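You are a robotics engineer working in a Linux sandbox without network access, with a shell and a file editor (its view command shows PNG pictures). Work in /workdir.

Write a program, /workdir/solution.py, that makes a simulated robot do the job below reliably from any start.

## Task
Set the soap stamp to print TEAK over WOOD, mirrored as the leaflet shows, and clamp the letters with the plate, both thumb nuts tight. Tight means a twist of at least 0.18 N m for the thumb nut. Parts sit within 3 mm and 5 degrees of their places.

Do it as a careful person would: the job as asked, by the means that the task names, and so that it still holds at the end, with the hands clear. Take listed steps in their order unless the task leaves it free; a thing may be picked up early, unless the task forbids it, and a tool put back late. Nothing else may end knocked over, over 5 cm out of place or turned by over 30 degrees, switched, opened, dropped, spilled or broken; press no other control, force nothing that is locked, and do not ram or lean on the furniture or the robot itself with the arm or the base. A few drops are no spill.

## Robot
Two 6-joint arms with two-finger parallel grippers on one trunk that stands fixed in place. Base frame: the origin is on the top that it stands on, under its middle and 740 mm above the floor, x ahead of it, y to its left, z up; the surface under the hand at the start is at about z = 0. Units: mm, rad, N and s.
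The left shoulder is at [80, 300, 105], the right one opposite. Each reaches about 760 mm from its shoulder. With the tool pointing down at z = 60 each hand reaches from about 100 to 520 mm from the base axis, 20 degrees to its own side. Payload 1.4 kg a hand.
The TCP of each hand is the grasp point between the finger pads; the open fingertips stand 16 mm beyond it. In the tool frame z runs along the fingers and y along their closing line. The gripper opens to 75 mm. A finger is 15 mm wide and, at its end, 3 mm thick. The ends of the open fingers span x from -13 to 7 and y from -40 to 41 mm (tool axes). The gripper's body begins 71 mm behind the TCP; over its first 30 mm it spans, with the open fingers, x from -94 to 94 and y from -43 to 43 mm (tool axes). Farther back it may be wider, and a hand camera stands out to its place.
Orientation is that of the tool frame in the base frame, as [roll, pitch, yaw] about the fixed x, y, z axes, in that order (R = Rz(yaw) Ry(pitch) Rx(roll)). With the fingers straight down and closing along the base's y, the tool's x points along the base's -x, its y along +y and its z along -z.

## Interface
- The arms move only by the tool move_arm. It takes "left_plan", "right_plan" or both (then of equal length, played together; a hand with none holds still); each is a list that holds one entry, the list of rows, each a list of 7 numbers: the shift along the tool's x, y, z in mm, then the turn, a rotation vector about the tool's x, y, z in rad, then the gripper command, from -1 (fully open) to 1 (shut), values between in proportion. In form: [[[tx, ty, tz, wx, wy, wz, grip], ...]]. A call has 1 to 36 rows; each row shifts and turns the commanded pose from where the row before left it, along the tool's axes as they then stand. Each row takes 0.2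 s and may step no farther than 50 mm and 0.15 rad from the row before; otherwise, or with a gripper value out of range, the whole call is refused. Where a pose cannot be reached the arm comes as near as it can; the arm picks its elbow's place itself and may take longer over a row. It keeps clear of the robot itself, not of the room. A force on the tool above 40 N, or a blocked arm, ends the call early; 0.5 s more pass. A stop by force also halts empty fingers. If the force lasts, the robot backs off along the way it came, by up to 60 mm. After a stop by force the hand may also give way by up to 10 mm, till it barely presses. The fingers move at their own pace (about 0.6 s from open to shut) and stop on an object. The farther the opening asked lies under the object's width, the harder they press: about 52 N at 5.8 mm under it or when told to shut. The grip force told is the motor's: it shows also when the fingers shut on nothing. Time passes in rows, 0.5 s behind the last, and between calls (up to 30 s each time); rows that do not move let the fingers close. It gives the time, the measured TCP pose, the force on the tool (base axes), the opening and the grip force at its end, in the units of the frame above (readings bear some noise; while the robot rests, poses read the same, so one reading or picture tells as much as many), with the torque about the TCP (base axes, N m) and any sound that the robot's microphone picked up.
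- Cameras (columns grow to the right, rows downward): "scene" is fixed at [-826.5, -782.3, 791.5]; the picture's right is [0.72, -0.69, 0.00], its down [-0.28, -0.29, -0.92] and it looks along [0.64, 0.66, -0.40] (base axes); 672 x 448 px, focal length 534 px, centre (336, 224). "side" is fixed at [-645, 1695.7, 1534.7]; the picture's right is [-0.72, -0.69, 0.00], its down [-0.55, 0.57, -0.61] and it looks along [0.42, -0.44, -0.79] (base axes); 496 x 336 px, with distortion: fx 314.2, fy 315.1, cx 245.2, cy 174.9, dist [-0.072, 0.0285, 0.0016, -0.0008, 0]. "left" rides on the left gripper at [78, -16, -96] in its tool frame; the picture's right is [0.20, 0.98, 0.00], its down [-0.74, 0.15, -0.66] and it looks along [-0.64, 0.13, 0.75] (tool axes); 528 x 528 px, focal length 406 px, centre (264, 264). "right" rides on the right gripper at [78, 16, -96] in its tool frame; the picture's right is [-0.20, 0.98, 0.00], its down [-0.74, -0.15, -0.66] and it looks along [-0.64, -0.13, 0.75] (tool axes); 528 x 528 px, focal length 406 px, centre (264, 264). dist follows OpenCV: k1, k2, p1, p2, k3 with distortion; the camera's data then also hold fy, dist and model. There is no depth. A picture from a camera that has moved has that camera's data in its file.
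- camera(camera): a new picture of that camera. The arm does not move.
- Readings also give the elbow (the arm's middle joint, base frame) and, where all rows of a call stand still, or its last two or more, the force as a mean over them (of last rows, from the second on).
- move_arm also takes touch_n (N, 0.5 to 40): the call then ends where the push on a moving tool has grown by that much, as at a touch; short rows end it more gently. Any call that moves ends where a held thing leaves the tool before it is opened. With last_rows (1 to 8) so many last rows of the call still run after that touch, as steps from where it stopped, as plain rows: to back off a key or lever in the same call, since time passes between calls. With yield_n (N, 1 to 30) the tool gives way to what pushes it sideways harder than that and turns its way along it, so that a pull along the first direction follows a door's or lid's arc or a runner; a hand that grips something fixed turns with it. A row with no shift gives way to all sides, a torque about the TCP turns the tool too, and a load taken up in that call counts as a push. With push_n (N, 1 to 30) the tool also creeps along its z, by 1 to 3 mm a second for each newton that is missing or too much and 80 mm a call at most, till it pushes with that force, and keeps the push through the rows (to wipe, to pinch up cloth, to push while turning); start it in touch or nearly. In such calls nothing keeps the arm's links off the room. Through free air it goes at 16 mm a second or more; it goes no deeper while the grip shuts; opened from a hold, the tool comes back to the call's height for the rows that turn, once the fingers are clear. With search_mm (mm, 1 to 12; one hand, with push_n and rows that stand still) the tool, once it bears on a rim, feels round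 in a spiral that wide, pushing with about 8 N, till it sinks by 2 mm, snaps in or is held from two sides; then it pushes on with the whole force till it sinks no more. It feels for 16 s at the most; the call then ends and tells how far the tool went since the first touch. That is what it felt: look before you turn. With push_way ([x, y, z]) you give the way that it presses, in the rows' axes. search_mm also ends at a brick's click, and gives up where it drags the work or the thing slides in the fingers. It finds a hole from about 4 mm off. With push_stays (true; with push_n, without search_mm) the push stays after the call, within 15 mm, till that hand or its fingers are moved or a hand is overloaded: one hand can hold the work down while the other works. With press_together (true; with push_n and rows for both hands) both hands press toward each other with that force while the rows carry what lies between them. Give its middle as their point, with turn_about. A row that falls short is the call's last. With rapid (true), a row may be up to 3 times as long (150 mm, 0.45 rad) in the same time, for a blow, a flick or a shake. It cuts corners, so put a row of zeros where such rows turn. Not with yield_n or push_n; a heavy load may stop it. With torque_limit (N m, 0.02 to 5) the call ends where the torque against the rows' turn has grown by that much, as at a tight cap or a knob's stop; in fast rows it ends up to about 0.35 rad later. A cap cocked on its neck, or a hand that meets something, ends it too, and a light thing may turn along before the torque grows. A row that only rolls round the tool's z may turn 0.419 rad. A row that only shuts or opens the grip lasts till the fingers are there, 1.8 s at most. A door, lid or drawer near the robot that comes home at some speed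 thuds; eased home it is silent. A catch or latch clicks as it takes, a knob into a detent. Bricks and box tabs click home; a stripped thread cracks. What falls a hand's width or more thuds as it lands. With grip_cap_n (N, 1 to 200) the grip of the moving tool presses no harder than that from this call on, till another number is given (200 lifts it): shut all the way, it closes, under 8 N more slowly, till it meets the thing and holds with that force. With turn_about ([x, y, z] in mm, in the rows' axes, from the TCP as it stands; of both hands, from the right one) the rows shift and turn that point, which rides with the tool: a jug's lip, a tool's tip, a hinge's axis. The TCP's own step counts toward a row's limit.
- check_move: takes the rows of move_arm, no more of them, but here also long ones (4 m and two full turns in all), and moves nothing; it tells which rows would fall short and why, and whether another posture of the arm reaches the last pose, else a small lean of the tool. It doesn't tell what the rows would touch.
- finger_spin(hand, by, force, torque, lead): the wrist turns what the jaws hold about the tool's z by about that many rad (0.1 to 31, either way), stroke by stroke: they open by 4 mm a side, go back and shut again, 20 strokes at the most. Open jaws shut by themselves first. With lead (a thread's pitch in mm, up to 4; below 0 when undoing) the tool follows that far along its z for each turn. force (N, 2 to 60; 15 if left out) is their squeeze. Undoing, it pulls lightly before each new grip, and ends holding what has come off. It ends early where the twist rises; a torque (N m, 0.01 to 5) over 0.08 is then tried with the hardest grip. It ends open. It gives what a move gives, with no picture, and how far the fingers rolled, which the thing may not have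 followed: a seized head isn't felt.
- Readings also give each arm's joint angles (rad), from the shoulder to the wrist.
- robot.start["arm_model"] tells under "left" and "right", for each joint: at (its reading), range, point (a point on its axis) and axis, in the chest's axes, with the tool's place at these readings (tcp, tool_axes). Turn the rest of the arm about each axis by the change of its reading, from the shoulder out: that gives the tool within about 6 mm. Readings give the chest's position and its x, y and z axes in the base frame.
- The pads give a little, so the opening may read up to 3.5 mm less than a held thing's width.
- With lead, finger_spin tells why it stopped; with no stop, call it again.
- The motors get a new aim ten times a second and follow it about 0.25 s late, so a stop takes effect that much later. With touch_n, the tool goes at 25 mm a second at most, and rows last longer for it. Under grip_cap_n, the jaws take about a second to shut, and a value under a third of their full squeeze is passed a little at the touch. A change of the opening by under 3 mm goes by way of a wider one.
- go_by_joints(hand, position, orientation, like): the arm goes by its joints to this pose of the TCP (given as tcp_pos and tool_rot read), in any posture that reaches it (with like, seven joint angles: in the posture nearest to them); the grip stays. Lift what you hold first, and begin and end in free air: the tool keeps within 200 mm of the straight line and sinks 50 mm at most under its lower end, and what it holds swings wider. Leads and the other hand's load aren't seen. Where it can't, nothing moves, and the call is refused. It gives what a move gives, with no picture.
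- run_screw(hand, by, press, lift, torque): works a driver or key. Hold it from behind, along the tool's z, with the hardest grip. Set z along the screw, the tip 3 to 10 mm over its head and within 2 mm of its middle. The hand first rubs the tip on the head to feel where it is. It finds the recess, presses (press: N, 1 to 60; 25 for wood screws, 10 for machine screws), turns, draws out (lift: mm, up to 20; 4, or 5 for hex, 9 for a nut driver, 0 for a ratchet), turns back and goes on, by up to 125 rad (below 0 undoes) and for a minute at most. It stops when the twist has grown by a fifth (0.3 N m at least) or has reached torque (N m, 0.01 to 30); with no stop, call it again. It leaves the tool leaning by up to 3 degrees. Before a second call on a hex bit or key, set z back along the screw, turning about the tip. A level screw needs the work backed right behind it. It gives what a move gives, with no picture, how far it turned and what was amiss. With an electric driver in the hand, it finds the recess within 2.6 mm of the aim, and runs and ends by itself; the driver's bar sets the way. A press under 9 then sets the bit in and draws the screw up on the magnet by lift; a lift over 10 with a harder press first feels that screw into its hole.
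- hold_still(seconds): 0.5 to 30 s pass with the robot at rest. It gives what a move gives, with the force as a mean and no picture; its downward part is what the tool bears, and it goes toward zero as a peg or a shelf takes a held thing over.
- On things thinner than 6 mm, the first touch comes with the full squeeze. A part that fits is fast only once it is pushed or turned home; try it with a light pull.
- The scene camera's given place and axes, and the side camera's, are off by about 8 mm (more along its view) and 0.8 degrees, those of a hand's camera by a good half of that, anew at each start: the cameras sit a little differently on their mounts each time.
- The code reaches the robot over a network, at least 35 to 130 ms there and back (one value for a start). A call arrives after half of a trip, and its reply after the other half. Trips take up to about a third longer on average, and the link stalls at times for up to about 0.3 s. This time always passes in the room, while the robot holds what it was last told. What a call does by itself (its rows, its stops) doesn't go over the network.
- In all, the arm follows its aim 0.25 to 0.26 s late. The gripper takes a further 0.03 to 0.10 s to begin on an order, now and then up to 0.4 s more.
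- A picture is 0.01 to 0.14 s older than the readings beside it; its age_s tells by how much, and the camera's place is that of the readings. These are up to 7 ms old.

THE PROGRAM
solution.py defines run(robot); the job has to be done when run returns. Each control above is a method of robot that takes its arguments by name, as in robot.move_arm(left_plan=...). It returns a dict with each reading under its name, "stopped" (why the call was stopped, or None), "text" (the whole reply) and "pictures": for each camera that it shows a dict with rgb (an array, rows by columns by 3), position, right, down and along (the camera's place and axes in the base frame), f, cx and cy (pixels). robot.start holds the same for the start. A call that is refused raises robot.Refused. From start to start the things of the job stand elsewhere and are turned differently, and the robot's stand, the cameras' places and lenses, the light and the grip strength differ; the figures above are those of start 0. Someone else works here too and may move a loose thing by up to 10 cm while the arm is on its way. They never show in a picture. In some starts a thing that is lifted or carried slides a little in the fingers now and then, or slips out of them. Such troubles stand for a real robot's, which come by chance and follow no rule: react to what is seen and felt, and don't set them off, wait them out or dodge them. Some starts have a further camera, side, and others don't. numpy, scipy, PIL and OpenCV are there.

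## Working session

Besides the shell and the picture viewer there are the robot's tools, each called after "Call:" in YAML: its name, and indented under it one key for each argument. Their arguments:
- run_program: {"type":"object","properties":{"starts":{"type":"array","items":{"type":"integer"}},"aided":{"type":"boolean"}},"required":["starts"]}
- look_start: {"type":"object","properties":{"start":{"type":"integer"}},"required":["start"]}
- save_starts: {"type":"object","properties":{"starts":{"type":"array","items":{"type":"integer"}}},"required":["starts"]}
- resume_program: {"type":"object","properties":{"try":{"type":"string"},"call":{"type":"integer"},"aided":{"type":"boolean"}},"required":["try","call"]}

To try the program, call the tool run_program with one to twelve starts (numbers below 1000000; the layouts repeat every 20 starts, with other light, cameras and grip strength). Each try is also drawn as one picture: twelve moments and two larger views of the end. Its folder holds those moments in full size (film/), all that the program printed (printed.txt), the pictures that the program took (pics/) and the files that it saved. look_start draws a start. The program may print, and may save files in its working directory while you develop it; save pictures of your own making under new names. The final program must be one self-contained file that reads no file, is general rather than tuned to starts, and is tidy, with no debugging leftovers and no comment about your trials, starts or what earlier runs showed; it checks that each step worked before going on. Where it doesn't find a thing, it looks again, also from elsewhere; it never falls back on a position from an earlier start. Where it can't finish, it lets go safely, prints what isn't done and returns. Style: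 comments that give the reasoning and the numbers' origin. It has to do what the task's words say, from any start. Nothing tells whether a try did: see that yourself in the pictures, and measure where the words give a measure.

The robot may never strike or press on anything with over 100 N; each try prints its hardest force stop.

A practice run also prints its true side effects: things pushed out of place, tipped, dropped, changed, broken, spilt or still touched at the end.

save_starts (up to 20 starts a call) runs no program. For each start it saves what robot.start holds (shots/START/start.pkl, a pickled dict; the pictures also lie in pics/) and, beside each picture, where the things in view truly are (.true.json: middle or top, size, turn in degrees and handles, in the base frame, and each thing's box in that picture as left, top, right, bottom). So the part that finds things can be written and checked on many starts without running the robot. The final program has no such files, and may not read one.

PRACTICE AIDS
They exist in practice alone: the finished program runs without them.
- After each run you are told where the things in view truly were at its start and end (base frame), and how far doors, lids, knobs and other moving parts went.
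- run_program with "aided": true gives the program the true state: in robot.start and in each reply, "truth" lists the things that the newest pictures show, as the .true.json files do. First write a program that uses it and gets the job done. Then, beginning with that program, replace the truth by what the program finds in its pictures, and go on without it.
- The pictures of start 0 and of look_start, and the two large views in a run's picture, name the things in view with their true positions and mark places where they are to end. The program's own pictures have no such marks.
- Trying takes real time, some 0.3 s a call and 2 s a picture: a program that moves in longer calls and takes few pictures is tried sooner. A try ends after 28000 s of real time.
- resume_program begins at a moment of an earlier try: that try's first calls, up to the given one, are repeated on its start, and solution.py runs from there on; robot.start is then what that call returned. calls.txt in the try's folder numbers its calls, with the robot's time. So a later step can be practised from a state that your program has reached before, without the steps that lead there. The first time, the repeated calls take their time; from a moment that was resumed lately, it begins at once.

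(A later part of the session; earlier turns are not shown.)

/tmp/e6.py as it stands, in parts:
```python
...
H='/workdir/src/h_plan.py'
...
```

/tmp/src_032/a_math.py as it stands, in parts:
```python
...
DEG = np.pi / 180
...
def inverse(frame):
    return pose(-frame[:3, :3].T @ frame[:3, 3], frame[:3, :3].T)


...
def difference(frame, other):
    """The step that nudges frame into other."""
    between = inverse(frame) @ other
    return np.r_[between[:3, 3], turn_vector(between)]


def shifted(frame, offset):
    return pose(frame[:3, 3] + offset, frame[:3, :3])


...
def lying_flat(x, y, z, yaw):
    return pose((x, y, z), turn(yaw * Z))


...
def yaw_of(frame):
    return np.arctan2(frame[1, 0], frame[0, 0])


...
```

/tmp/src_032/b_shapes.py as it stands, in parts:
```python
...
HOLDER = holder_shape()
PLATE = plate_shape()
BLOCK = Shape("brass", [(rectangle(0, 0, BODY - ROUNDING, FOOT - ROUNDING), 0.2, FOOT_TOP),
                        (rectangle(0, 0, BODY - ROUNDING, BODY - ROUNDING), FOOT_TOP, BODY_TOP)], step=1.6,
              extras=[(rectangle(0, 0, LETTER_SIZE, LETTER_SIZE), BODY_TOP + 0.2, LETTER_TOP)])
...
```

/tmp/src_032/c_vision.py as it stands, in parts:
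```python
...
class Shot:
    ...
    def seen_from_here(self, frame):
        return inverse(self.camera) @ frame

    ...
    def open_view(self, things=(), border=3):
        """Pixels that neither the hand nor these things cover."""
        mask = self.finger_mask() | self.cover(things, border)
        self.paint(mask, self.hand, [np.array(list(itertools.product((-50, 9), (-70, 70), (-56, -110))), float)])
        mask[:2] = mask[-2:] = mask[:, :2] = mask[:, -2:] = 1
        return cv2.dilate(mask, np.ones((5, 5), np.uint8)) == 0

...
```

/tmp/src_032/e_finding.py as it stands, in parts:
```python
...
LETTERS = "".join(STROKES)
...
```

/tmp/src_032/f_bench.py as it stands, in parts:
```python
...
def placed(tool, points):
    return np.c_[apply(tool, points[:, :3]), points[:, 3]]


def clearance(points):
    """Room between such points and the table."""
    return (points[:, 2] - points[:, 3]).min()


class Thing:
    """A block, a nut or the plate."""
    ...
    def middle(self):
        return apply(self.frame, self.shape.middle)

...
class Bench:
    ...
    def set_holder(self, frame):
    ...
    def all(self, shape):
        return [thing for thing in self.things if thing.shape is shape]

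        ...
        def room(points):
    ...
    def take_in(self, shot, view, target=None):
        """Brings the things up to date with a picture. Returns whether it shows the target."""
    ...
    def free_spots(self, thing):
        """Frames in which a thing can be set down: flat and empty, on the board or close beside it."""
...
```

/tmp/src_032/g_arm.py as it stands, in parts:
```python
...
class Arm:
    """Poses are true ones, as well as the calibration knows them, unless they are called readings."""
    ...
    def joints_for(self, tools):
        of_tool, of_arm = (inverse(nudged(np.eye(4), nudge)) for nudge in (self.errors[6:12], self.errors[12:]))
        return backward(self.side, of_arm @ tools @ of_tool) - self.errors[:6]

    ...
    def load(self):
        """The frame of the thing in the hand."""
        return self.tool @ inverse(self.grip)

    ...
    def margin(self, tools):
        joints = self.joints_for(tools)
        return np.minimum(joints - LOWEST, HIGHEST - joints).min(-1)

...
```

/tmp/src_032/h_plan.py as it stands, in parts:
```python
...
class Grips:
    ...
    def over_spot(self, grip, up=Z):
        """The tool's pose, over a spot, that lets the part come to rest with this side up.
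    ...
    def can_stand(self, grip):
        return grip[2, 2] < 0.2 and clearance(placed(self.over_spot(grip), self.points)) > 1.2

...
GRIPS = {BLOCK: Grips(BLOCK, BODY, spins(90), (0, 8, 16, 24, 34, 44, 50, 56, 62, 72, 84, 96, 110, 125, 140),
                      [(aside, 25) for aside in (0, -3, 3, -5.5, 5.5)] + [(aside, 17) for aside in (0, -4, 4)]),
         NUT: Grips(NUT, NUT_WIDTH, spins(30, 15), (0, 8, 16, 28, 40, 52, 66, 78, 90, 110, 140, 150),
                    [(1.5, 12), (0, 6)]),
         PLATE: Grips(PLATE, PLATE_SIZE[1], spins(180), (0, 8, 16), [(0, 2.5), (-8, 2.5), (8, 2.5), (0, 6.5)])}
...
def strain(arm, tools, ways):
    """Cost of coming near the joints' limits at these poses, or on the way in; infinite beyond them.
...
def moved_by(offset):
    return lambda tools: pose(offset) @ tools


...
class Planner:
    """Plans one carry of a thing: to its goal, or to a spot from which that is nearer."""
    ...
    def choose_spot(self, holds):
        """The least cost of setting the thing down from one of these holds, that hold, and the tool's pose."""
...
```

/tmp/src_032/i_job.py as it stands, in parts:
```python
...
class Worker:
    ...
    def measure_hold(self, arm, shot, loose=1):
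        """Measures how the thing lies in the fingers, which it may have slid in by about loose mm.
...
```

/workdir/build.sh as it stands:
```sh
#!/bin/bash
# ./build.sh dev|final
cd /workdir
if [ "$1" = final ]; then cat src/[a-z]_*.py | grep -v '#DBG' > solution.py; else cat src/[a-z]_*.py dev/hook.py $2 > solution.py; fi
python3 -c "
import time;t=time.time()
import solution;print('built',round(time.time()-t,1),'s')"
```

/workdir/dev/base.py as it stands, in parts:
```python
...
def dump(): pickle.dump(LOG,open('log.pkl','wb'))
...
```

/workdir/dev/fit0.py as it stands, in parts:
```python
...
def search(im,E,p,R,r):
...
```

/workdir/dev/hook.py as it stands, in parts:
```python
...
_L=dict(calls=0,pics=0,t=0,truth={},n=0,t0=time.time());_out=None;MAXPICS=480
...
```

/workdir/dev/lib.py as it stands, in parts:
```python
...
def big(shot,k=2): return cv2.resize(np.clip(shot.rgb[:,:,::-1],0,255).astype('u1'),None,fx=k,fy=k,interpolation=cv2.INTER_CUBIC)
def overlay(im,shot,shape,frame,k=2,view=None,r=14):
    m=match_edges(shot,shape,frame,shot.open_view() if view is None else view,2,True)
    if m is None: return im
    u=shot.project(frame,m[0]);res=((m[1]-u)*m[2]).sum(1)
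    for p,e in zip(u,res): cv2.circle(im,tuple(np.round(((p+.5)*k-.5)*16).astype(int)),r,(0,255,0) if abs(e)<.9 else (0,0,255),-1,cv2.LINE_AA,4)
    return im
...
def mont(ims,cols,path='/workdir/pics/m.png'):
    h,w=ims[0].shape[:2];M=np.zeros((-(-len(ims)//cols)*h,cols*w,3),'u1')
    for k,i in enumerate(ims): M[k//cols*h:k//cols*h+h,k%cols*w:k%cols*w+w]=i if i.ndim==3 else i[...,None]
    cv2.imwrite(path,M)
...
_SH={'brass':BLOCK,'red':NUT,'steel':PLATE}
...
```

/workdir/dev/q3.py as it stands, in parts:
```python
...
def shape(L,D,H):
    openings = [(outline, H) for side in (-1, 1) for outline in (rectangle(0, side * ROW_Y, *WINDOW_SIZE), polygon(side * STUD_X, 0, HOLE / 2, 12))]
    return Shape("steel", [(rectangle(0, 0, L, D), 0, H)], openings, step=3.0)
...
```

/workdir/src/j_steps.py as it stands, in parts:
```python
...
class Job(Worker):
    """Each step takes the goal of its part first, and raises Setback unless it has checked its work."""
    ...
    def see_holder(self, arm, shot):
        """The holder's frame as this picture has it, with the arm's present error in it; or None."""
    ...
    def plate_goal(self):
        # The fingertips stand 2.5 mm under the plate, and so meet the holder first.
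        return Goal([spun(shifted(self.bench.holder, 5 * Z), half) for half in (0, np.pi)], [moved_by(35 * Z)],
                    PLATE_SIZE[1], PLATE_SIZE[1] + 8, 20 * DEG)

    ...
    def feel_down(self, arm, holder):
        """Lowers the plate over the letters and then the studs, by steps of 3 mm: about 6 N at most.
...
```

View /workdir/pics/m.png

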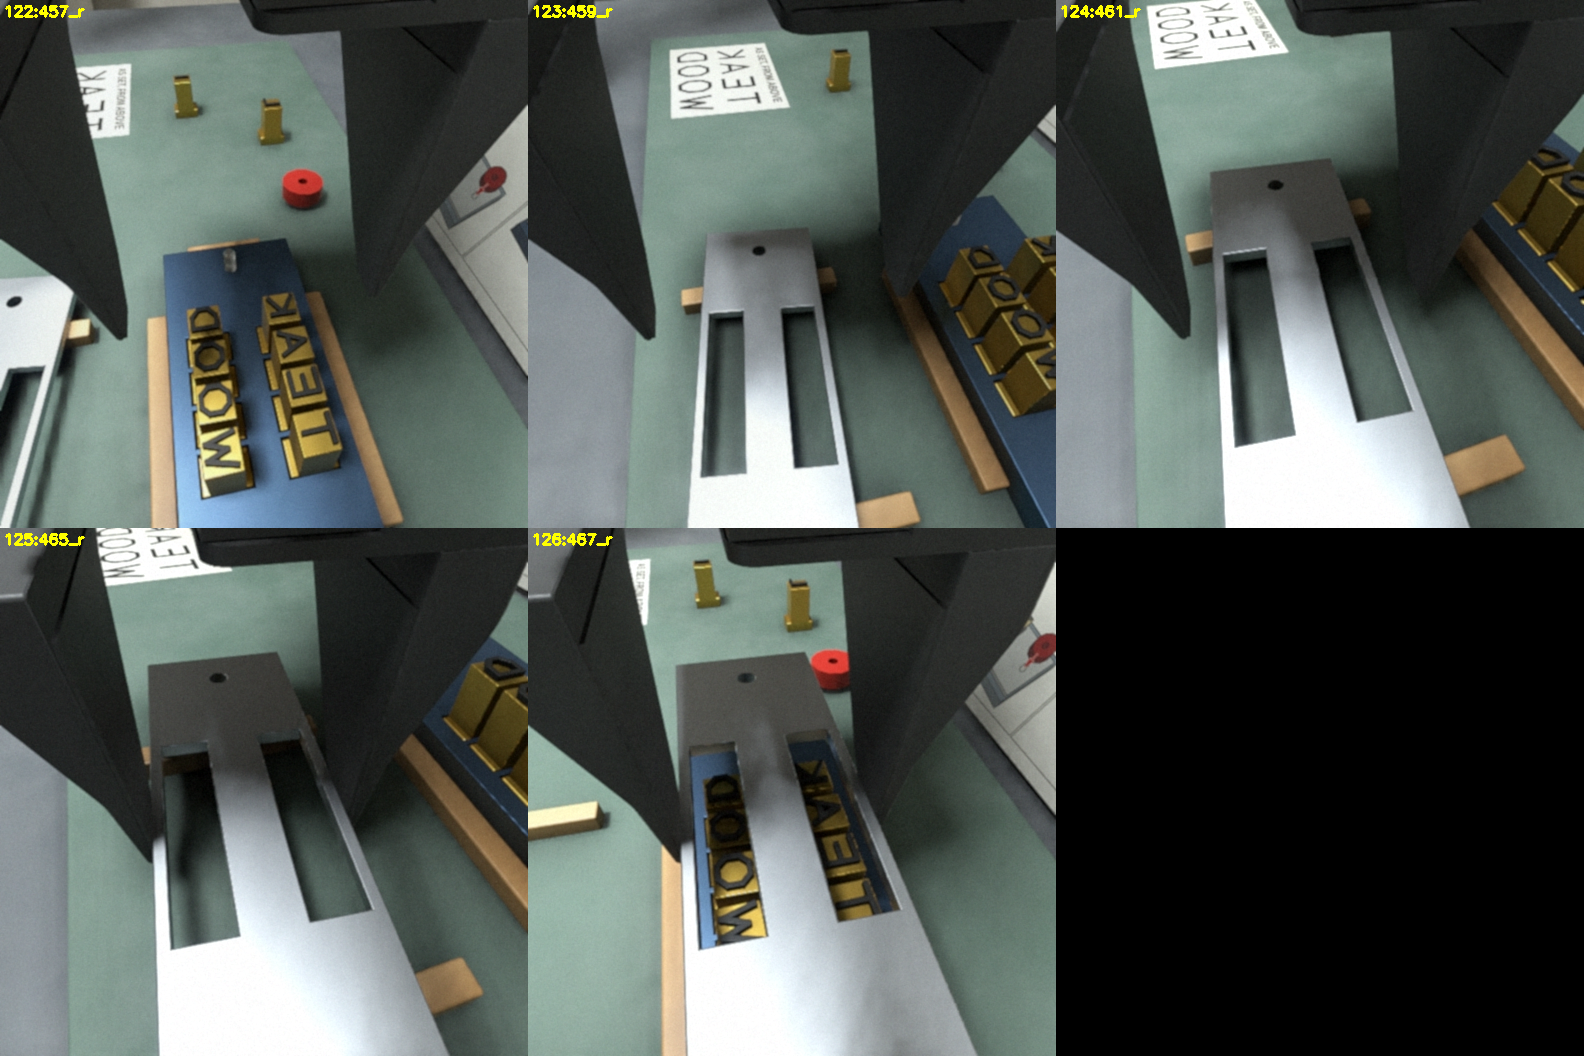

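```bash
cd /workdir; cat > /tmp/r449b.py <<'EOF'
def dbg(w,*a):
    if w=='fit': print('    fit',a[0],'%.2f'%a[3].share,a[3].matched,difference(a[4],a[3].frame)[:3] if len(a)>4 else '')
exec(open('/workdir/dev/lib.py').read())
run='034_start449'
P=sorted([p for p in glob.glob(f"/workdir/runs/{run}/pics/*.png") if not p.split('/')[-1].startswith('000')],key=lambda p:int(p.split('/')[-1].split('_')[0]))
def pic(i):
    c=json.load(open(P[i][:-3]+'json'));c['rgb']=np.array(Image.open(P[i]).convert('RGB'));return c,'right' if 'right' in P[i].split('/')[-1] else 'left'
class R(FakeRobot):
    i=0
    def camera(s,camera):
        c,side=pic(s.i);return {'pictures':{side:c}}
r=R();j=Job(r);H,A,T=pickle.load(open('/tmp/c449.pkl','rb'));b=j.bench;b.set_holder(H)
for a,(e,h,w) in zip(j.arms,A): a.errors,a.hand,a.white=e,h,w
for c,f,l in T:
    if c!='brass' or l in 'NIL': b.things.append(Thing(_SH[c],f))
for p in j.pockets: p.block=Thing(BLOCK,H@p.seat,in_place=True);b.things.append(p.block)
a=j.arms[0];ims=[]
def shoot(i,w):
    r.i=i;a.width=w;return a.shoot()
def rel(F): d=difference(H,F);return np.r_[d[:3],d[3:]/DEG].round(2)
if __name__=='__main__':
  for i in range(-9,-4):
    s=shoot(i,75);h=j.see_holder(a,s);print(i,None if h is None else rel(h))
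  ims.append(overlay(big(s),s,HOLDER,s.seen_from_here(h if h is not None else H)))
  for p in j.pockets: overlay(ims[-1],s,BLOCK,s.seen_from_here((h if h is not None else H)@p.seat),r=8)
  plate=b.all(PLATE)[0]
  for i,w in ((-4,75),(-3,71)):
    s=shoot(i,w);print(b.take_in(s,s.open_view(),plate),difference(b.on_rests,plate.frame))
  b.things.remove(plate);a.held=plate;s=shoot(-2,56.5);a.grip=a.first_grip=inverse(shifted(plate.frame,12*Z))@a.tool
  print(j.measure_hold(a,s),a.grip[:3,3]);s=shoot(-1,56.5);print(j.measure_hold(a,s),a.grip[:3,3],'load',rel(a.load))
  im=overlay(big(s),s,PLATE,s.seen_from_here(a.load))
  for p in j.pockets: overlay(im,s,BLOCK,s.seen_from_here((h if h is not None else H)@p.seat),r=10)
  ims.append(im);mont([i[::-1,::-1][250:,100:900] for i in ims],2)
  pickle.dump(a.grip,open('/tmp/g449.pkl','wb'))
EOF
python3 /tmp/r449b.py
```

```text
    fit holder 0.94 102 [0.64 2.39 0.11]
-9 [ 0.64  2.39  0.11 -0.01 -0.68 -0.16]
    fit holder 0.83 75 [ 0.74  1.4  -0.25]
-8 [ 0.74  1.4  -0.25 -0.17  0.13 -0.05]
    fit holder 0.96 164 [-1.33  0.23  0.29]
-7 [-1.33  0.23  0.29  0.17 -0.05  0.14]
    fit holder 0.73 68 [-0.18  1.22  0.27]
-6 [-0.18  1.22  0.27 -0.04  0.06 -0.1 ]
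    fit holder 0.89 93 [ 2.08  1.91 -0.81]
-5 [ 2.08  1.91 -0.81 -0.26  0.22  0.01]
    fit plate 0.91 224 [-0.59 -5.54 -0.17]
True [-0.59 -5.55 -0.17  0.    0.   -0.11]
    fit plate 0.87 197 [-0.16 -0.59 -0.64]
True [-0.8  -6.11 -0.81  0.    0.   -0.11]
    fit hold 0.73 149 [-0.76  1.53 -1.41]
True [ 1.1  -0.31 14.2 ]
    fit hold 0.66 115 [-0.07 -0.01 -0.05]
True [ 1.15 -0.21 14.25] load [ 3.07  0.02 35.52 -0.16  0.36 -0.38]
```

View /workdir/pics/m.png

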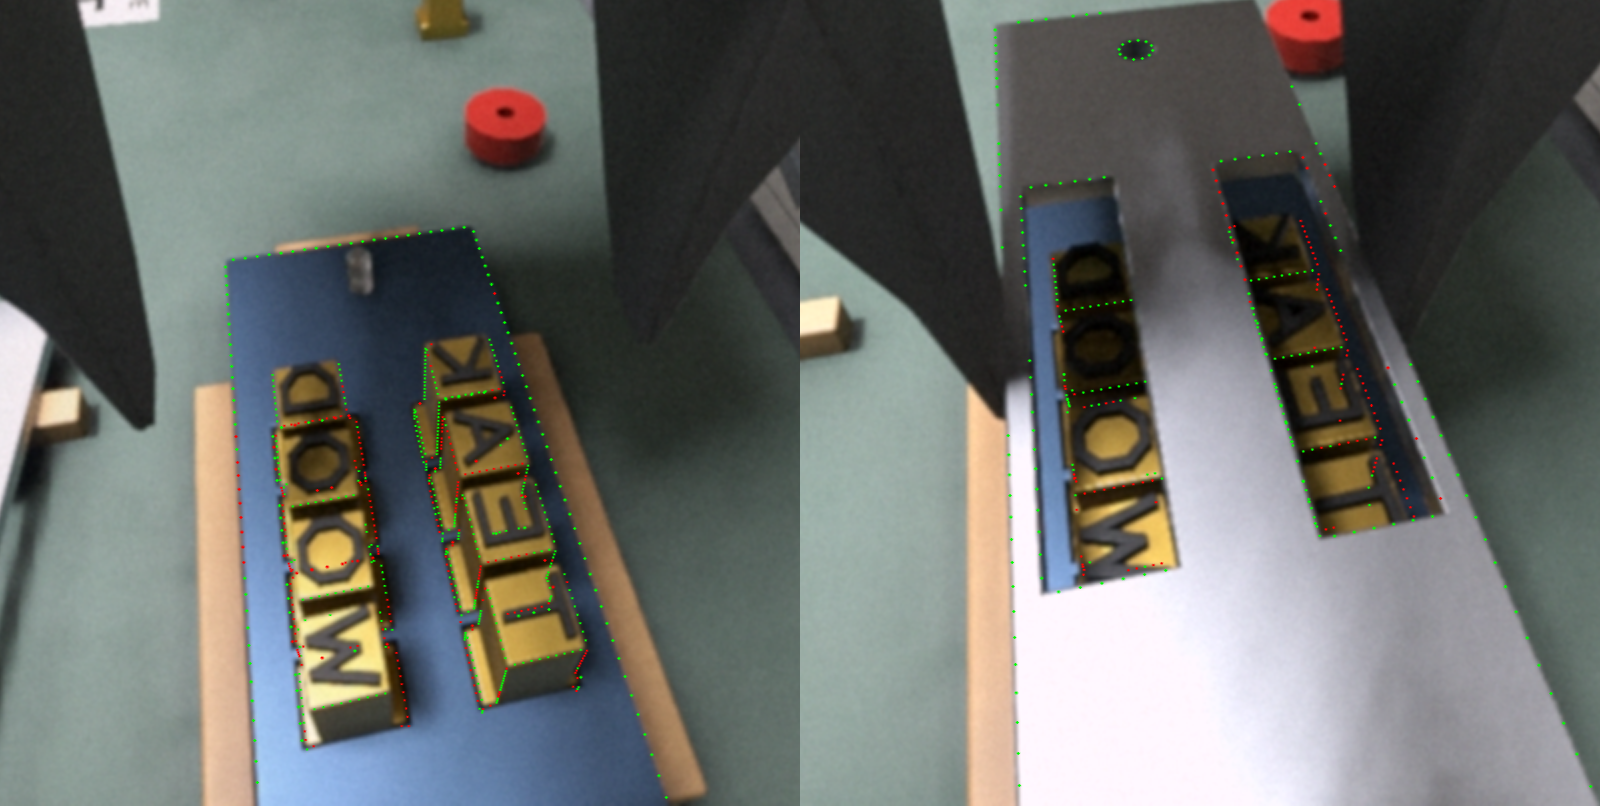

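```bash
cd /workdir; cat > /tmp/r449c.py <<'EOF'
__name__='x';exec(open('/tmp/r449b.py').read())
plate=b.all(PLATE)[0];b.things.remove(plate);a.held=plate;s=shoot(-1,56.5);a.grip=a.first_grip=pickle.load(open('/tmp/g449.pkl','rb'))
pl=Planner(j.arms,b,plate,j.plate_goal());print(pl.choose_spot([(a,a.grip,0.0)])[0])
G=GRIPS[PLATE];print('can_stand',G.can_stand(a.grip),clearance(placed(G.over_spot(a.grip),G.points)),'upright',plate.upright)
for sp in b.free_spots(plate):
    t=sp@G.over_spot(a.grip);print(a.margin(t),np.degrees(a.joints_for(t)),strain(a,t[None],[drawn_back,moved_by(15*Z)]),pl.room(placed(t,G.points)))
print([ (t.shape.colour,t.middle.round()) for t in b.things if not t.in_place])
EOF
python3 /tmp/r449c.py; grep -l "_load(" dev/*.py; cat $(grep -l "_load(" dev/x_*.py | head -1) | head -30; grep -h "  feel" runs/025_start94/log.txt runs/025_start141/log.txt | cut -c1-120 | head -50
```

```text
inf
can_stand False -1.918656254858778 upright True
0.5900965438387198 [ 64.43  20.15 100.47  54.2   90.4  -25.24] [0.] 8.081343745141222
-0.499592248111151 [ 56.25   3.46 121.39  49.33  90.39 146.6 ] [inf] 8.081343745141222
[('brass', array([ 384., -312.,   26.])), ('red', array([ 236., -333.,   18.])), ('brass', array([393., 188.,  24.])), ('brass', array([327., 242.,  29.])), ('red', array([395., 107.,  17.]))]
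dev/hook.py
dev/q5.py
dev/v4.py
dev/x3.py
dev/x4.py
dev/x5.py
dev/x6.py
dev/x7.py
[c353 p99 t700]    feel [ 0.04 -0.28  0.11] 26.4 f [-2.33  1.56 -0.2 ]
[c354 p99 t702]    feel [-0.61 -0.68  0.11] 22.79 f [-0.83  1.78 -1.4 ]
[c355 p99 t703]    feel [-0.16 -0.98  0.17] 18.56 f [-0.83  1.48 -0.7 ]
[c356 p99 t704]    feel [-0.4  -1.58  0.17] 14.76 f [-0.11  0.6  -0.8 ]
[c358 p100 t706]    feel [ 1.4  -0.63  0.13] 10.91 f [0.39 0.51 0.1 ]
[c360 p101 t707]    feel [ 0.43 -0.09  0.26] 7.04 f [ 0.78  0.92 -0.4 ]
[c338 p93 t647]    feel [-0.47 -0.09  0.01] 26.04 f [ 0.2  0.2 -0.9]
[c339 p93 t648]    feel [-0.43  0.09 -0.11] 24.1 f [-0.8 -0.1  2. ]
[c340 p93 t649]    feel [ 1.02 -0.27  0.01] 22.43 f [ 1.3  -0.49 -0.9 ]
[c341 p93 t650]    feel [ 0.02 -0.7   0.01] 20.95 f [-0.6 -0.1 -0.4]
[c342 p93 t651]    feel [ 0.84 -0.96  0.01] 19.15 f [-0.1  0.6  0.2]
[c343 p93 t652]    feel [ 0.56 -0.66  0.01] 17.45 f [ 0.5  0.8 -0.3]
[c345 p94 t653]    feel [ 0.02 -0.63 -0.08] 15.69 f [-0.1 -0.3  0.1]
[c347 p95 t654]    feel [ 0.09 -1.18 -0.04] 14.11 f [-0.4 -0.2  0.2]
[c349 p96 t655]    feel [ 0.47 -0.53 -0.06] 12.09 f [-0.2  0.1 -1.1]
[c351 p97 t656]    feel [-0.15 -0.71 -0.08] 10.15 f [ 1.09  1.01 -0.5 ]
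[c353 p98 t657]    feel [ 0.05 -0.4  -0.07] 8.31 f [-0.99 -1.21 -2.2 ]
[c355 p99 t658]    feel [ 0.34 -0.47 -0.07] 7.76 f [ 0.1 -0.7 -0.2]
```

```bash
cd /workdir; cat dev/x7.py | head -30; cat > /tmp/fs.py <<'EOF'
import glob,re,numpy as np
rows=[]
for f in sorted(glob.glob('runs/02[2-5]*/log.txt')):
    prev=None;n=0
    for l in open(f):
        m=re.search(r'feel \[.*?\] ([-\d.]+) f \[(.*?)\]',l)
        if m:
            h=float(m[1]);fz=float(m[2].split()[2]);n+=1
            if prev is not None and h>8.5: rows.append((prev-h,fz,h))
            prev=h if prev is None or prev-h>1.2 else None
        elif 'PLAN' in l: prev=None
    if n>16: print(f,n)
r=np.array(rows)
for lo,hi in ((-9,.3),(.3,.6),(.6,.9),(.9,1.2),(1.2,1.5),(1.5,2),(2,3),(3,9)):
    s=r[(r[:,0]>=lo)&(r[:,0]<hi)];print(lo,hi,len(s),np.percentile(s[:,1],[0,10,50,90,100]).round(1) if len(s) else '')
print(r[r[:,0]<1.2].round(1).tolist())
EOF
python3 /tmp/fs.py
cat > dev/x_449.py <<'EOF'
def _run(robot):
    j=Job(robot);H,A,T=pickle.load(open('/tmp/c449.pkl','rb'));b=j.bench;b.set_holder(H);_L['bench']=b
    for a,(e,h,w) in zip(j.arms,A): a.errors,a.hand,a.white=e,h,w
    for c,f,l in T:
        if c!='brass' or l in 'NIL':
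            b.things.append(Thing(_SH[c],f));b.things[-1].worth=.002
            if l: b.things[-1].votes[LETTERS.index(l),0]=3
    for p in j.pockets: p.block=Thing(BLOCK,H@p.seat,in_place=True);b.things.append(p.block)
    a=j.arms[0];j.arms[1].open_shot=j.arms[1].shoot();a.open_shot=j.arms[1].open_shot
    plate=b.all(PLATE)[0];b.things.remove(plate);a.held=plate;a.order=1.0;a.grip=a.first_grip=pickle.load(open('/tmp/g449.pkl','rb'))
    holder=shifted(H,H[:3,:3]@np.array([2.08,1.91,-.81]))
    _body(j,a,plate,lying_flat(*holder[:3,3],yaw_of(holder)))
def _body(j,a,plate,holder):
    g=Arm.glide;n=[0]
    def glide(s,*t,**k):
        n[0]+=1
        if n[0]>24: raise SystemExit('enough')
        return g(s,*t,**k)
    Arm.glide=glide
    j.feel_down(a,holder)
EOF
./build.sh dev dev/x_449.py
```

```text
def _run(robot):
    job=_load(robot,'/workdir/runs/013_start5/state_plate.pkl')
    goal=job.nut_goal(1);arm=job.fetch(NUT,goal)
    choice,holder=job.hover(arm,goal)
    top=lying_flat(*apply(holder,(STUD_X,0,STUD_TOP)),yaw_of(goal.frames[choice]))
    pos=lambda: apply(inverse(top),arm.load[:3,3])
    at=lambda *p: top@pose(p)@arm.grip
    arm.glide(at(4.5,0,4),pace=4);arm.glide(at(4.5,0,-5),pace=2,pressing=True);touch=pos()[2];P('touch',touch,arm.force);arm.lift(5)
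    for x,y in ((0,0),(2,0),(-2,0),(0,2),(0,-2),(2.5,2.5)):
        arm.glide(at(x,y,2),pace=4);t0=_L['t']
        r=arm.send([[0]*6+[1]]*3,push_n=6,search_mm=5);arm.aim=arm.reading
        P('A',(x,y),pos(),'IN' if pos()[2]<touch-1.2 else 'no',arm.force,'%.0fs'%(_L['t']-t0));arm.lift(7)
        for depth in (1.0,2.2):
            radii=4*np.sqrt(np.linspace(1,0,160));ang=radii/0.9*2*np.pi;sp=np.c_[x+radii*np.cos(ang),y+radii*np.sin(ang)];t0=_L['t']
            arm.glide(at(*sp[0],2),pace=4)
            arm.glide(*[at(*p,touch-depth) for p in sp],pace=1.5,pressing=True);p1=pos();f1=arm.force
            arm.glide(at(*p1[:2],touch-4),pace=2,pressing=True)
            P('B',depth,(x,y),p1,f1,pos(),'IN' if pos()[2]<touch-1.2 else 'no',arm.force,'%.0fs'%(_L['t']-t0));arm.lift(7)
    job.withdraw()
runs/022_start81/log.txt 23
runs/023_start113/log.txt 17
runs/024_start135/log.txt 51
runs/025_start134/log.txt 17
-9 0.3 28 [-1.6 -1.1  2.8  5.8  7.8]
0.3 0.6 23 [-1.1 -0.8  4.6  6.3  7.8]
0.6 0.9 14 [-0.6 -0.3  2.3  5.6  5.6]
0.9 1.2 9 [-1.  -0.9 -0.4  2.3  3. ]
1.2 1.5 14 [-1.4 -1.3 -0.6  2.8  3.5]
1.5 2 38 [-1.5 -1.2 -0.5  0.3  2.6]
2 3 120 [-1.9 -1.3 -0.6  0.1  4.5]
3 9 64 [-2.1 -1.5 -0.9 -0.1  0.5]
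[[0.4, 4.6, 24.4], [0.3, 5.0, 24.3], [0.2, 4.6, 24.1], [-0.5, 4.0, 24.2], [1.2, -0.7, 10.3], [0.6, -0.4, 8.8], [0.4, 0.0, 8.7], [0.6, -1.1, 11.2], [0.3, 4.3, 24.6], [0.1, 2.5, 24.7], [0.8, 0.1, 10.5], [0.1, 6.2, 24.3], [0.1, 5.8, 24.5], [0.4, 5.1, 24.5], [0.8, 5.6, 23.4], [1.1, 0.1, 9.3], [0.7, 0.3, 8.8], [1.2, 1.8, 24.5], [0.9, 2.1, 24.0], [0.6, 5.5, 24.2], [0.3, -1.2, 23.7], [0.1, 7.8, 23.9], [1.0, 3.0, 24.2], [0.3, 5.8, 23.9], [0.7, 2.4, 23.8], [0.7, -0.2, 15.8], [0.7, -0.6, 9.2], [0.3, 7.2, 24.0], [0.9, -0.9, 23.2], [0.5, 4.3, 24.2], [0.4, 5.6, 24.2], [0.6, 4.3, 26.4], [0.3, 4.6, 23.9], [0.2, -1.0, 23.4], [0.6, -0.2, 26.4], [0.5, 4.6, 24.3], [0.8, 4.8, 24.2], [0.8, -0.3, 22.1], [0.7, 2.3, 24.7], [0.5, 4.9, 24.5], [-1.6, -1.4, 26.2], [0.3, 1.2, 24.4], [0.1, 2.0, 24.8], [-1.0, -1.6, 25.4], [0.8, 3.4, 24.8], [-0.1, 3.1, 24.7], [-1.8, -0.7, 26.7], [-0.7, -0.5, 28.0], [-0.1, 2.8, 27.5], [-1.3, 0.1, 28.4], [1.2, -1.0, 24.7], [0.1, 5.8, 24.4], [0.4, -1.1, 24.2], [-0.4, 2.8, 24.6], [-0.0, 4.6, 24.6], [-1.1, -0.9, 25.7], [0.4, 3.4, 24.4], [-0.1, 4.5, 24.3], [0.2, 4.6, 24.4], [1.0, -0.7, 23.6], [0.5, 7.8, 24.1], [0.6, -0.8, 12.0], [0.3, -0.7, 10.6], [1.1, -0.4, 8.8], [0.9, 5.6, 23.9], [-0.6, 1.2, 24.9], [0.1, 4.6, 24.6], [0.1, 4.4, 24.5], [0.3, 4.2, 26.9], [0.6, 4.3, 24.0], [0.4, 6.4, 23.9], [-0.1, 5.1, 24.0], [-0.0, 2.7, 23.9], [0.3, 6.0, 24.2]]
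built 0.9 s
```

Call:
resume_program:
  try: "034_start449"
  call: 420
  aided: true

```text
start 449: the program ran to its end; ended at 915 s after 26 calls; force stops 0; side effects: st keeper is still touched; picture: runs/035_start449/film.png
truly, at the start (base frame, mm): letter t block middle [170.0, -246.0, 26.0], turned 60.0 degrees; letter e block middle [101.0, -53.0, 17.0], turned 120.0 degrees; letter a block middle [173.0, -121.0, 26.0], turned 17.0 degrees; letter k block middle [174.0, 148.0, 26.0], turned 103.0 degrees; letter w block middle [298.0, 203.0, 26.0], turned -178.0 degrees; letter o block middle [244.0, -248.0, 26.0], turned -110.0 degrees; letter o block middle [532.0, 221.0, 17.0], turned 154.0 degrees; letter d block middle [418.0, -45.0, 26.0], turned 57.0 degrees; keeper plate middle [232.0, -30.0, 22.0], turned -90.0 degrees; thumb nut middle [407.0, 112.0, 17.0], turned -115.0 degrees; thumb nut middle [256.0, -329.0, 17.0], turned 63.0 degrees; letter n block middle [402.0, -305.0, 26.0], turned -90.0 degrees; letter i block middle [337.0, 245.0, 26.0], turned 90.0 degrees; letter l block middle [402.0, 190.0, 26.0], turned -90.0 degrees; type holder middle [347.0, -30.0, 24.0], turned -90.0 degrees; stamp board middle [317.0, -30.0, 10.0], turned -90.0 degrees
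truly, at the end (base frame, mm): letter t block middle [364.0, -57.0, 34.0], turned -89.0 degrees; letter e block middle [364.0, -40.0, 34.0], turned -90.0 degrees; letter a block middle [365.0, -22.0, 34.0], turned -89.0 degrees; letter k block middle [364.0, -3.0, 34.0], turned -90.0 degrees; letter w block middle [330.0, -57.0, 34.0], turned -89.0 degrees; letter o block middle [330.0, -40.0, 34.0], turned -90.0 degrees; letter o block middle [330.0, -22.0, 34.0], turned 89.0 degrees; letter d block middle [330.0, -4.0, 34.0], turned -90.0 degrees; keeper plate middle [350.0, -29.0, 54.0], turned -90.0 degrees; thumb nut middle [407.0, 112.0, 17.0], turned -115.0 degrees; thumb nut middle [256.0, -329.0, 17.0], turned 63.0 degrees; type holder middle [347.0, -30.0, 24.0], turned -90.0 degrees; stamp board middle [317.0, -30.0, 10.0], turned -90.0 degrees; leaflet middle [582.0, -30.0, 133.0], turned -90.0 degrees; letter l block middle [402.0, 190.0, 26.0], turned -90.0 degrees; letter i block middle [337.0, 245.0, 26.0], turned 90.0 degrees
SystemExit: enough
```

```bash
cd /workdir; grep -n "feel" runs/035_start449/log.txt | head -60; ls runs/035_start449
```

```text
2:[c4 p2 t883]    feel [-0.83  0.25  0.08] 27.11 f [-1.33  1.48  2.4 ]
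3:[c5 p2 t884]    feel [-1.33  0.23  0.19] 26.44 f [0.09 0.8  5.3 ]
4:[c7 p2 t887]    feel [-1.21  0.8   0.08] 26.86 f [-3.54  2.24  7.8 ]
5:[c9 p2 t890]    feel [-1.25  1.6   0.13] 26.95 f [ 0.41 -0.49  4.  ]
6:[c11 p2 t893]    feel [-1.33  1.68  0.14] 26.86 f [-3.44  2.04  7.5 ]
7:[c13 p2 t896]    feel [-1.48  1.7   0.13] 27.07 f [-0.9  -0.22  5.3 ]
8:[c15 p2 t899]    feel [-2.25  1.35  0.24] 27.24 f [-4.04  2.33  8.3 ]
9:[c17 p2 t902]    feel [-1.96  2.14  0.19] 27.07 f [-3.56  3.24  7.5 ]
10:[c19 p2 t905]    feel [-1.48  2.12  0.19] 27.14 f [-3.83  1.83  7.2 ]
11:[c21 p2 t908]    feel [-1.29  2.21  0.19] 27.35 f [-4.15  3.03  7.8 ]
12:[c23 p2 t911]    feel [-0.84  1.47  0.2 ] 26.97 f [-2.63  1.85  7.1 ]
13:[c25 p2 t914]    feel [-1.    2.01  0.19] 27.45 f [-3.85  2.63  7.9 ]
22:    j.feel_down(a,holder)
24:  File "solution.py", line 2382, in feel_down
calls.txt
film
film.png
log.txt
meta.pkl
o002_hold.jpg
pics
printed.txt
solution.py
```

```bash
cd /workdir; cat dev/x_449.py; grep -n "def feel_down" -A75 src/j_steps.py
```

```text
def _run(robot):
    j=Job(robot);H,A,T=pickle.load(open('/tmp/c449.pkl','rb'));b=j.bench;b.set_holder(H);_L['bench']=b
    for a,(e,h,w) in zip(j.arms,A): a.errors,a.hand,a.white=e,h,w
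    for c,f,l in T:
        if c!='brass' or l in 'NIL':
            b.things.append(Thing(_SH[c],f));b.things[-1].worth=.002
            if l: b.things[-1].votes[LETTERS.index(l),0]=3
    for p in j.pockets: p.block=Thing(BLOCK,H@p.seat,in_place=True);b.things.append(p.block)
    a=j.arms[0];j.arms[1].open_shot=j.arms[1].shoot();a.open_shot=j.arms[1].open_shot
    plate=b.all(PLATE)[0];b.things.remove(plate);a.held=plate;a.order=1.0;a.grip=a.first_grip=pickle.load(open('/tmp/g449.pkl','rb'))
    holder=shifted(H,H[:3,:3]@np.array([2.08,1.91,-.81]))
    _body(j,a,plate,lying_flat(*holder[:3,3],yaw_of(holder)))
def _body(j,a,plate,holder):
    g=Arm.glide;n=[0]
    def glide(s,*t,**k):
        n[0]+=1
        if n[0]>24: raise SystemExit('enough')
        return g(s,*t,**k)
    Arm.glide=glide
    j.feel_down(a,holder)
337:    def feel_down(self, arm, holder):
338-        """Lowers the plate over the letters and then the studs, by steps of 3 mm: about 6 N at most.
339-
340-        Where it doesn't sink, it is lifted a little and tried at the likeliest place that is left.
341-        """
342-        guesses, passed, offset = Guesses(0.8, 0.8, 0.25 * DEG), False, np.zeros(3)
343-        over_letters, over_studs = np.array([1.2, 0.65, 0.8 * DEG]), np.array([0.55, 0.55, 0.35 * DEG])
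344-
345-        def measure():
346-            there = inverse(holder) @ arm.load
347-            return np.r_[there[:2, 3], yaw_of(there)], there[2, 3] + abs(there[2, 0]) * STUD_X
348-
349-        def tool(offset, height):
350-            return holder @ lying_flat(*offset[:2], height, offset[2]) @ arm.grip
351-
352-        self.check_hold(arm, arm.shoot(), strictly=True)
353-        arm.glide(tool(offset, 29.5), pace=3)
354-        for _ in range(60):
355-            _, before = measure()
356-            arm.glide(tool(offset, apply(inverse(holder), arm.load[:3, 3])[2] - 3), pace=2, pressing=True)
357-            if before < STUD_TOP + 3:       # where only one end bears, the plate tips in the fingers
358-                self.measure_hold(arm, arm.shoot())
359-            at, height = measure()
360-            dbg("note", "   feel", at * (1, 1, 1 / DEG), height, "f", holder[:3, :3].T @ arm.force)  #DBG
361-            if height < 8:
362-                arm.glide(tool(at, 2), pace=2, pressing=True)
363-                return
364-            if not passed and height < 21:
365-                passed = True
366-                guesses.learn(at, over_letters, True)
367-                offset = guesses.best
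368-            if before - height < 1.2:
369-                guesses.learn(at, over_studs if passed else over_letters, False)
370-                offset = guesses.best
371-                arm.glide(tool(at, height + 1.8), tool(offset, height + 1.8), tool(offset, height + 0.8),
372-                          pace=2, pressing=True)
373-        arm.glide(tool(at, 36), pace=3)
374-        raise Setback("it does not go down over the letters and studs")
375-
376-    # The thumb nuts
377-
378-    def nut_goal(self, side):
379-        top = self.bench.holder @ pose((side * STUD_X, 0, STUD_TOP))
380-
381-        def dislike(arm, tools):
382-            """A stroke has to be a flat long, with 5 degrees to spare, and long ones are fewer.
383-            Only from beyond the holder's end does the camera see that end past the plate."""
384-            back, forth = turning_range(arm, tools, top[:3, 3])
385-            flats = (forth - back - 4.9 * DEG) // FLAT
386-            from_beyond = side * tools[:, :3, 0] @ top[:3, 0]
387-            return np.where(flats > 0, 3 / np.maximum(flats, 1), np.inf) + 0.7 * (1 - from_beyond)
388-
389-        return Goal([spun(top, flat * FLAT) for flat in range(12)], [moved_by(22 * Z)], NUT_WIDTH, NUT_OPENING,
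390-                    4 * DEG, dislike)
391-
392-    def set_nut(self, goal, side):
393-        arm = self.fetch(NUT, goal)
394-        for spread in (0.6, 0.9, 1.3):
395-            choice, holder = self.hover(arm, goal)
396-            top = lying_flat(*apply(holder, (side * STUD_X, 0, STUD_TOP)), yaw_of(goal.frames[choice]))
397-            if self.find_stud(arm, top, Guesses(spread, spread, 0)):
398-                break
399-            arm.lift(10)
400-        else:
401-            raise Setback("it does not find the stud")
402-        turned = self.wind(arm, NUT_TURNS * 1.5)
403-        # Tight over 2.5 mm too early, it is cocked on the thread; never tight, it has not taken hold.
404-        if not NUT_TURNS - 5 * np.pi < turned < NUT_TURNS * 1.5:
405-            self.wind(arm, -min(turned, NUT_TURNS) - np.pi)
406-            arm.lift(12)
407-            raise Setback("it does not run down the thread")
408-        self.leave_in_place(arm, NUT_OPENING, pose((side * STUD_X, 0, PLATE_SEAT + PLATE_SIZE[2])))
409-
410-    @staticmethod
411-    def find_stud(arm, top, guesses):
412-        """Taps the nut on the stud's end till it sinks on, which is by 2 mm. Dragged, it would turn in the fingers."""
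```

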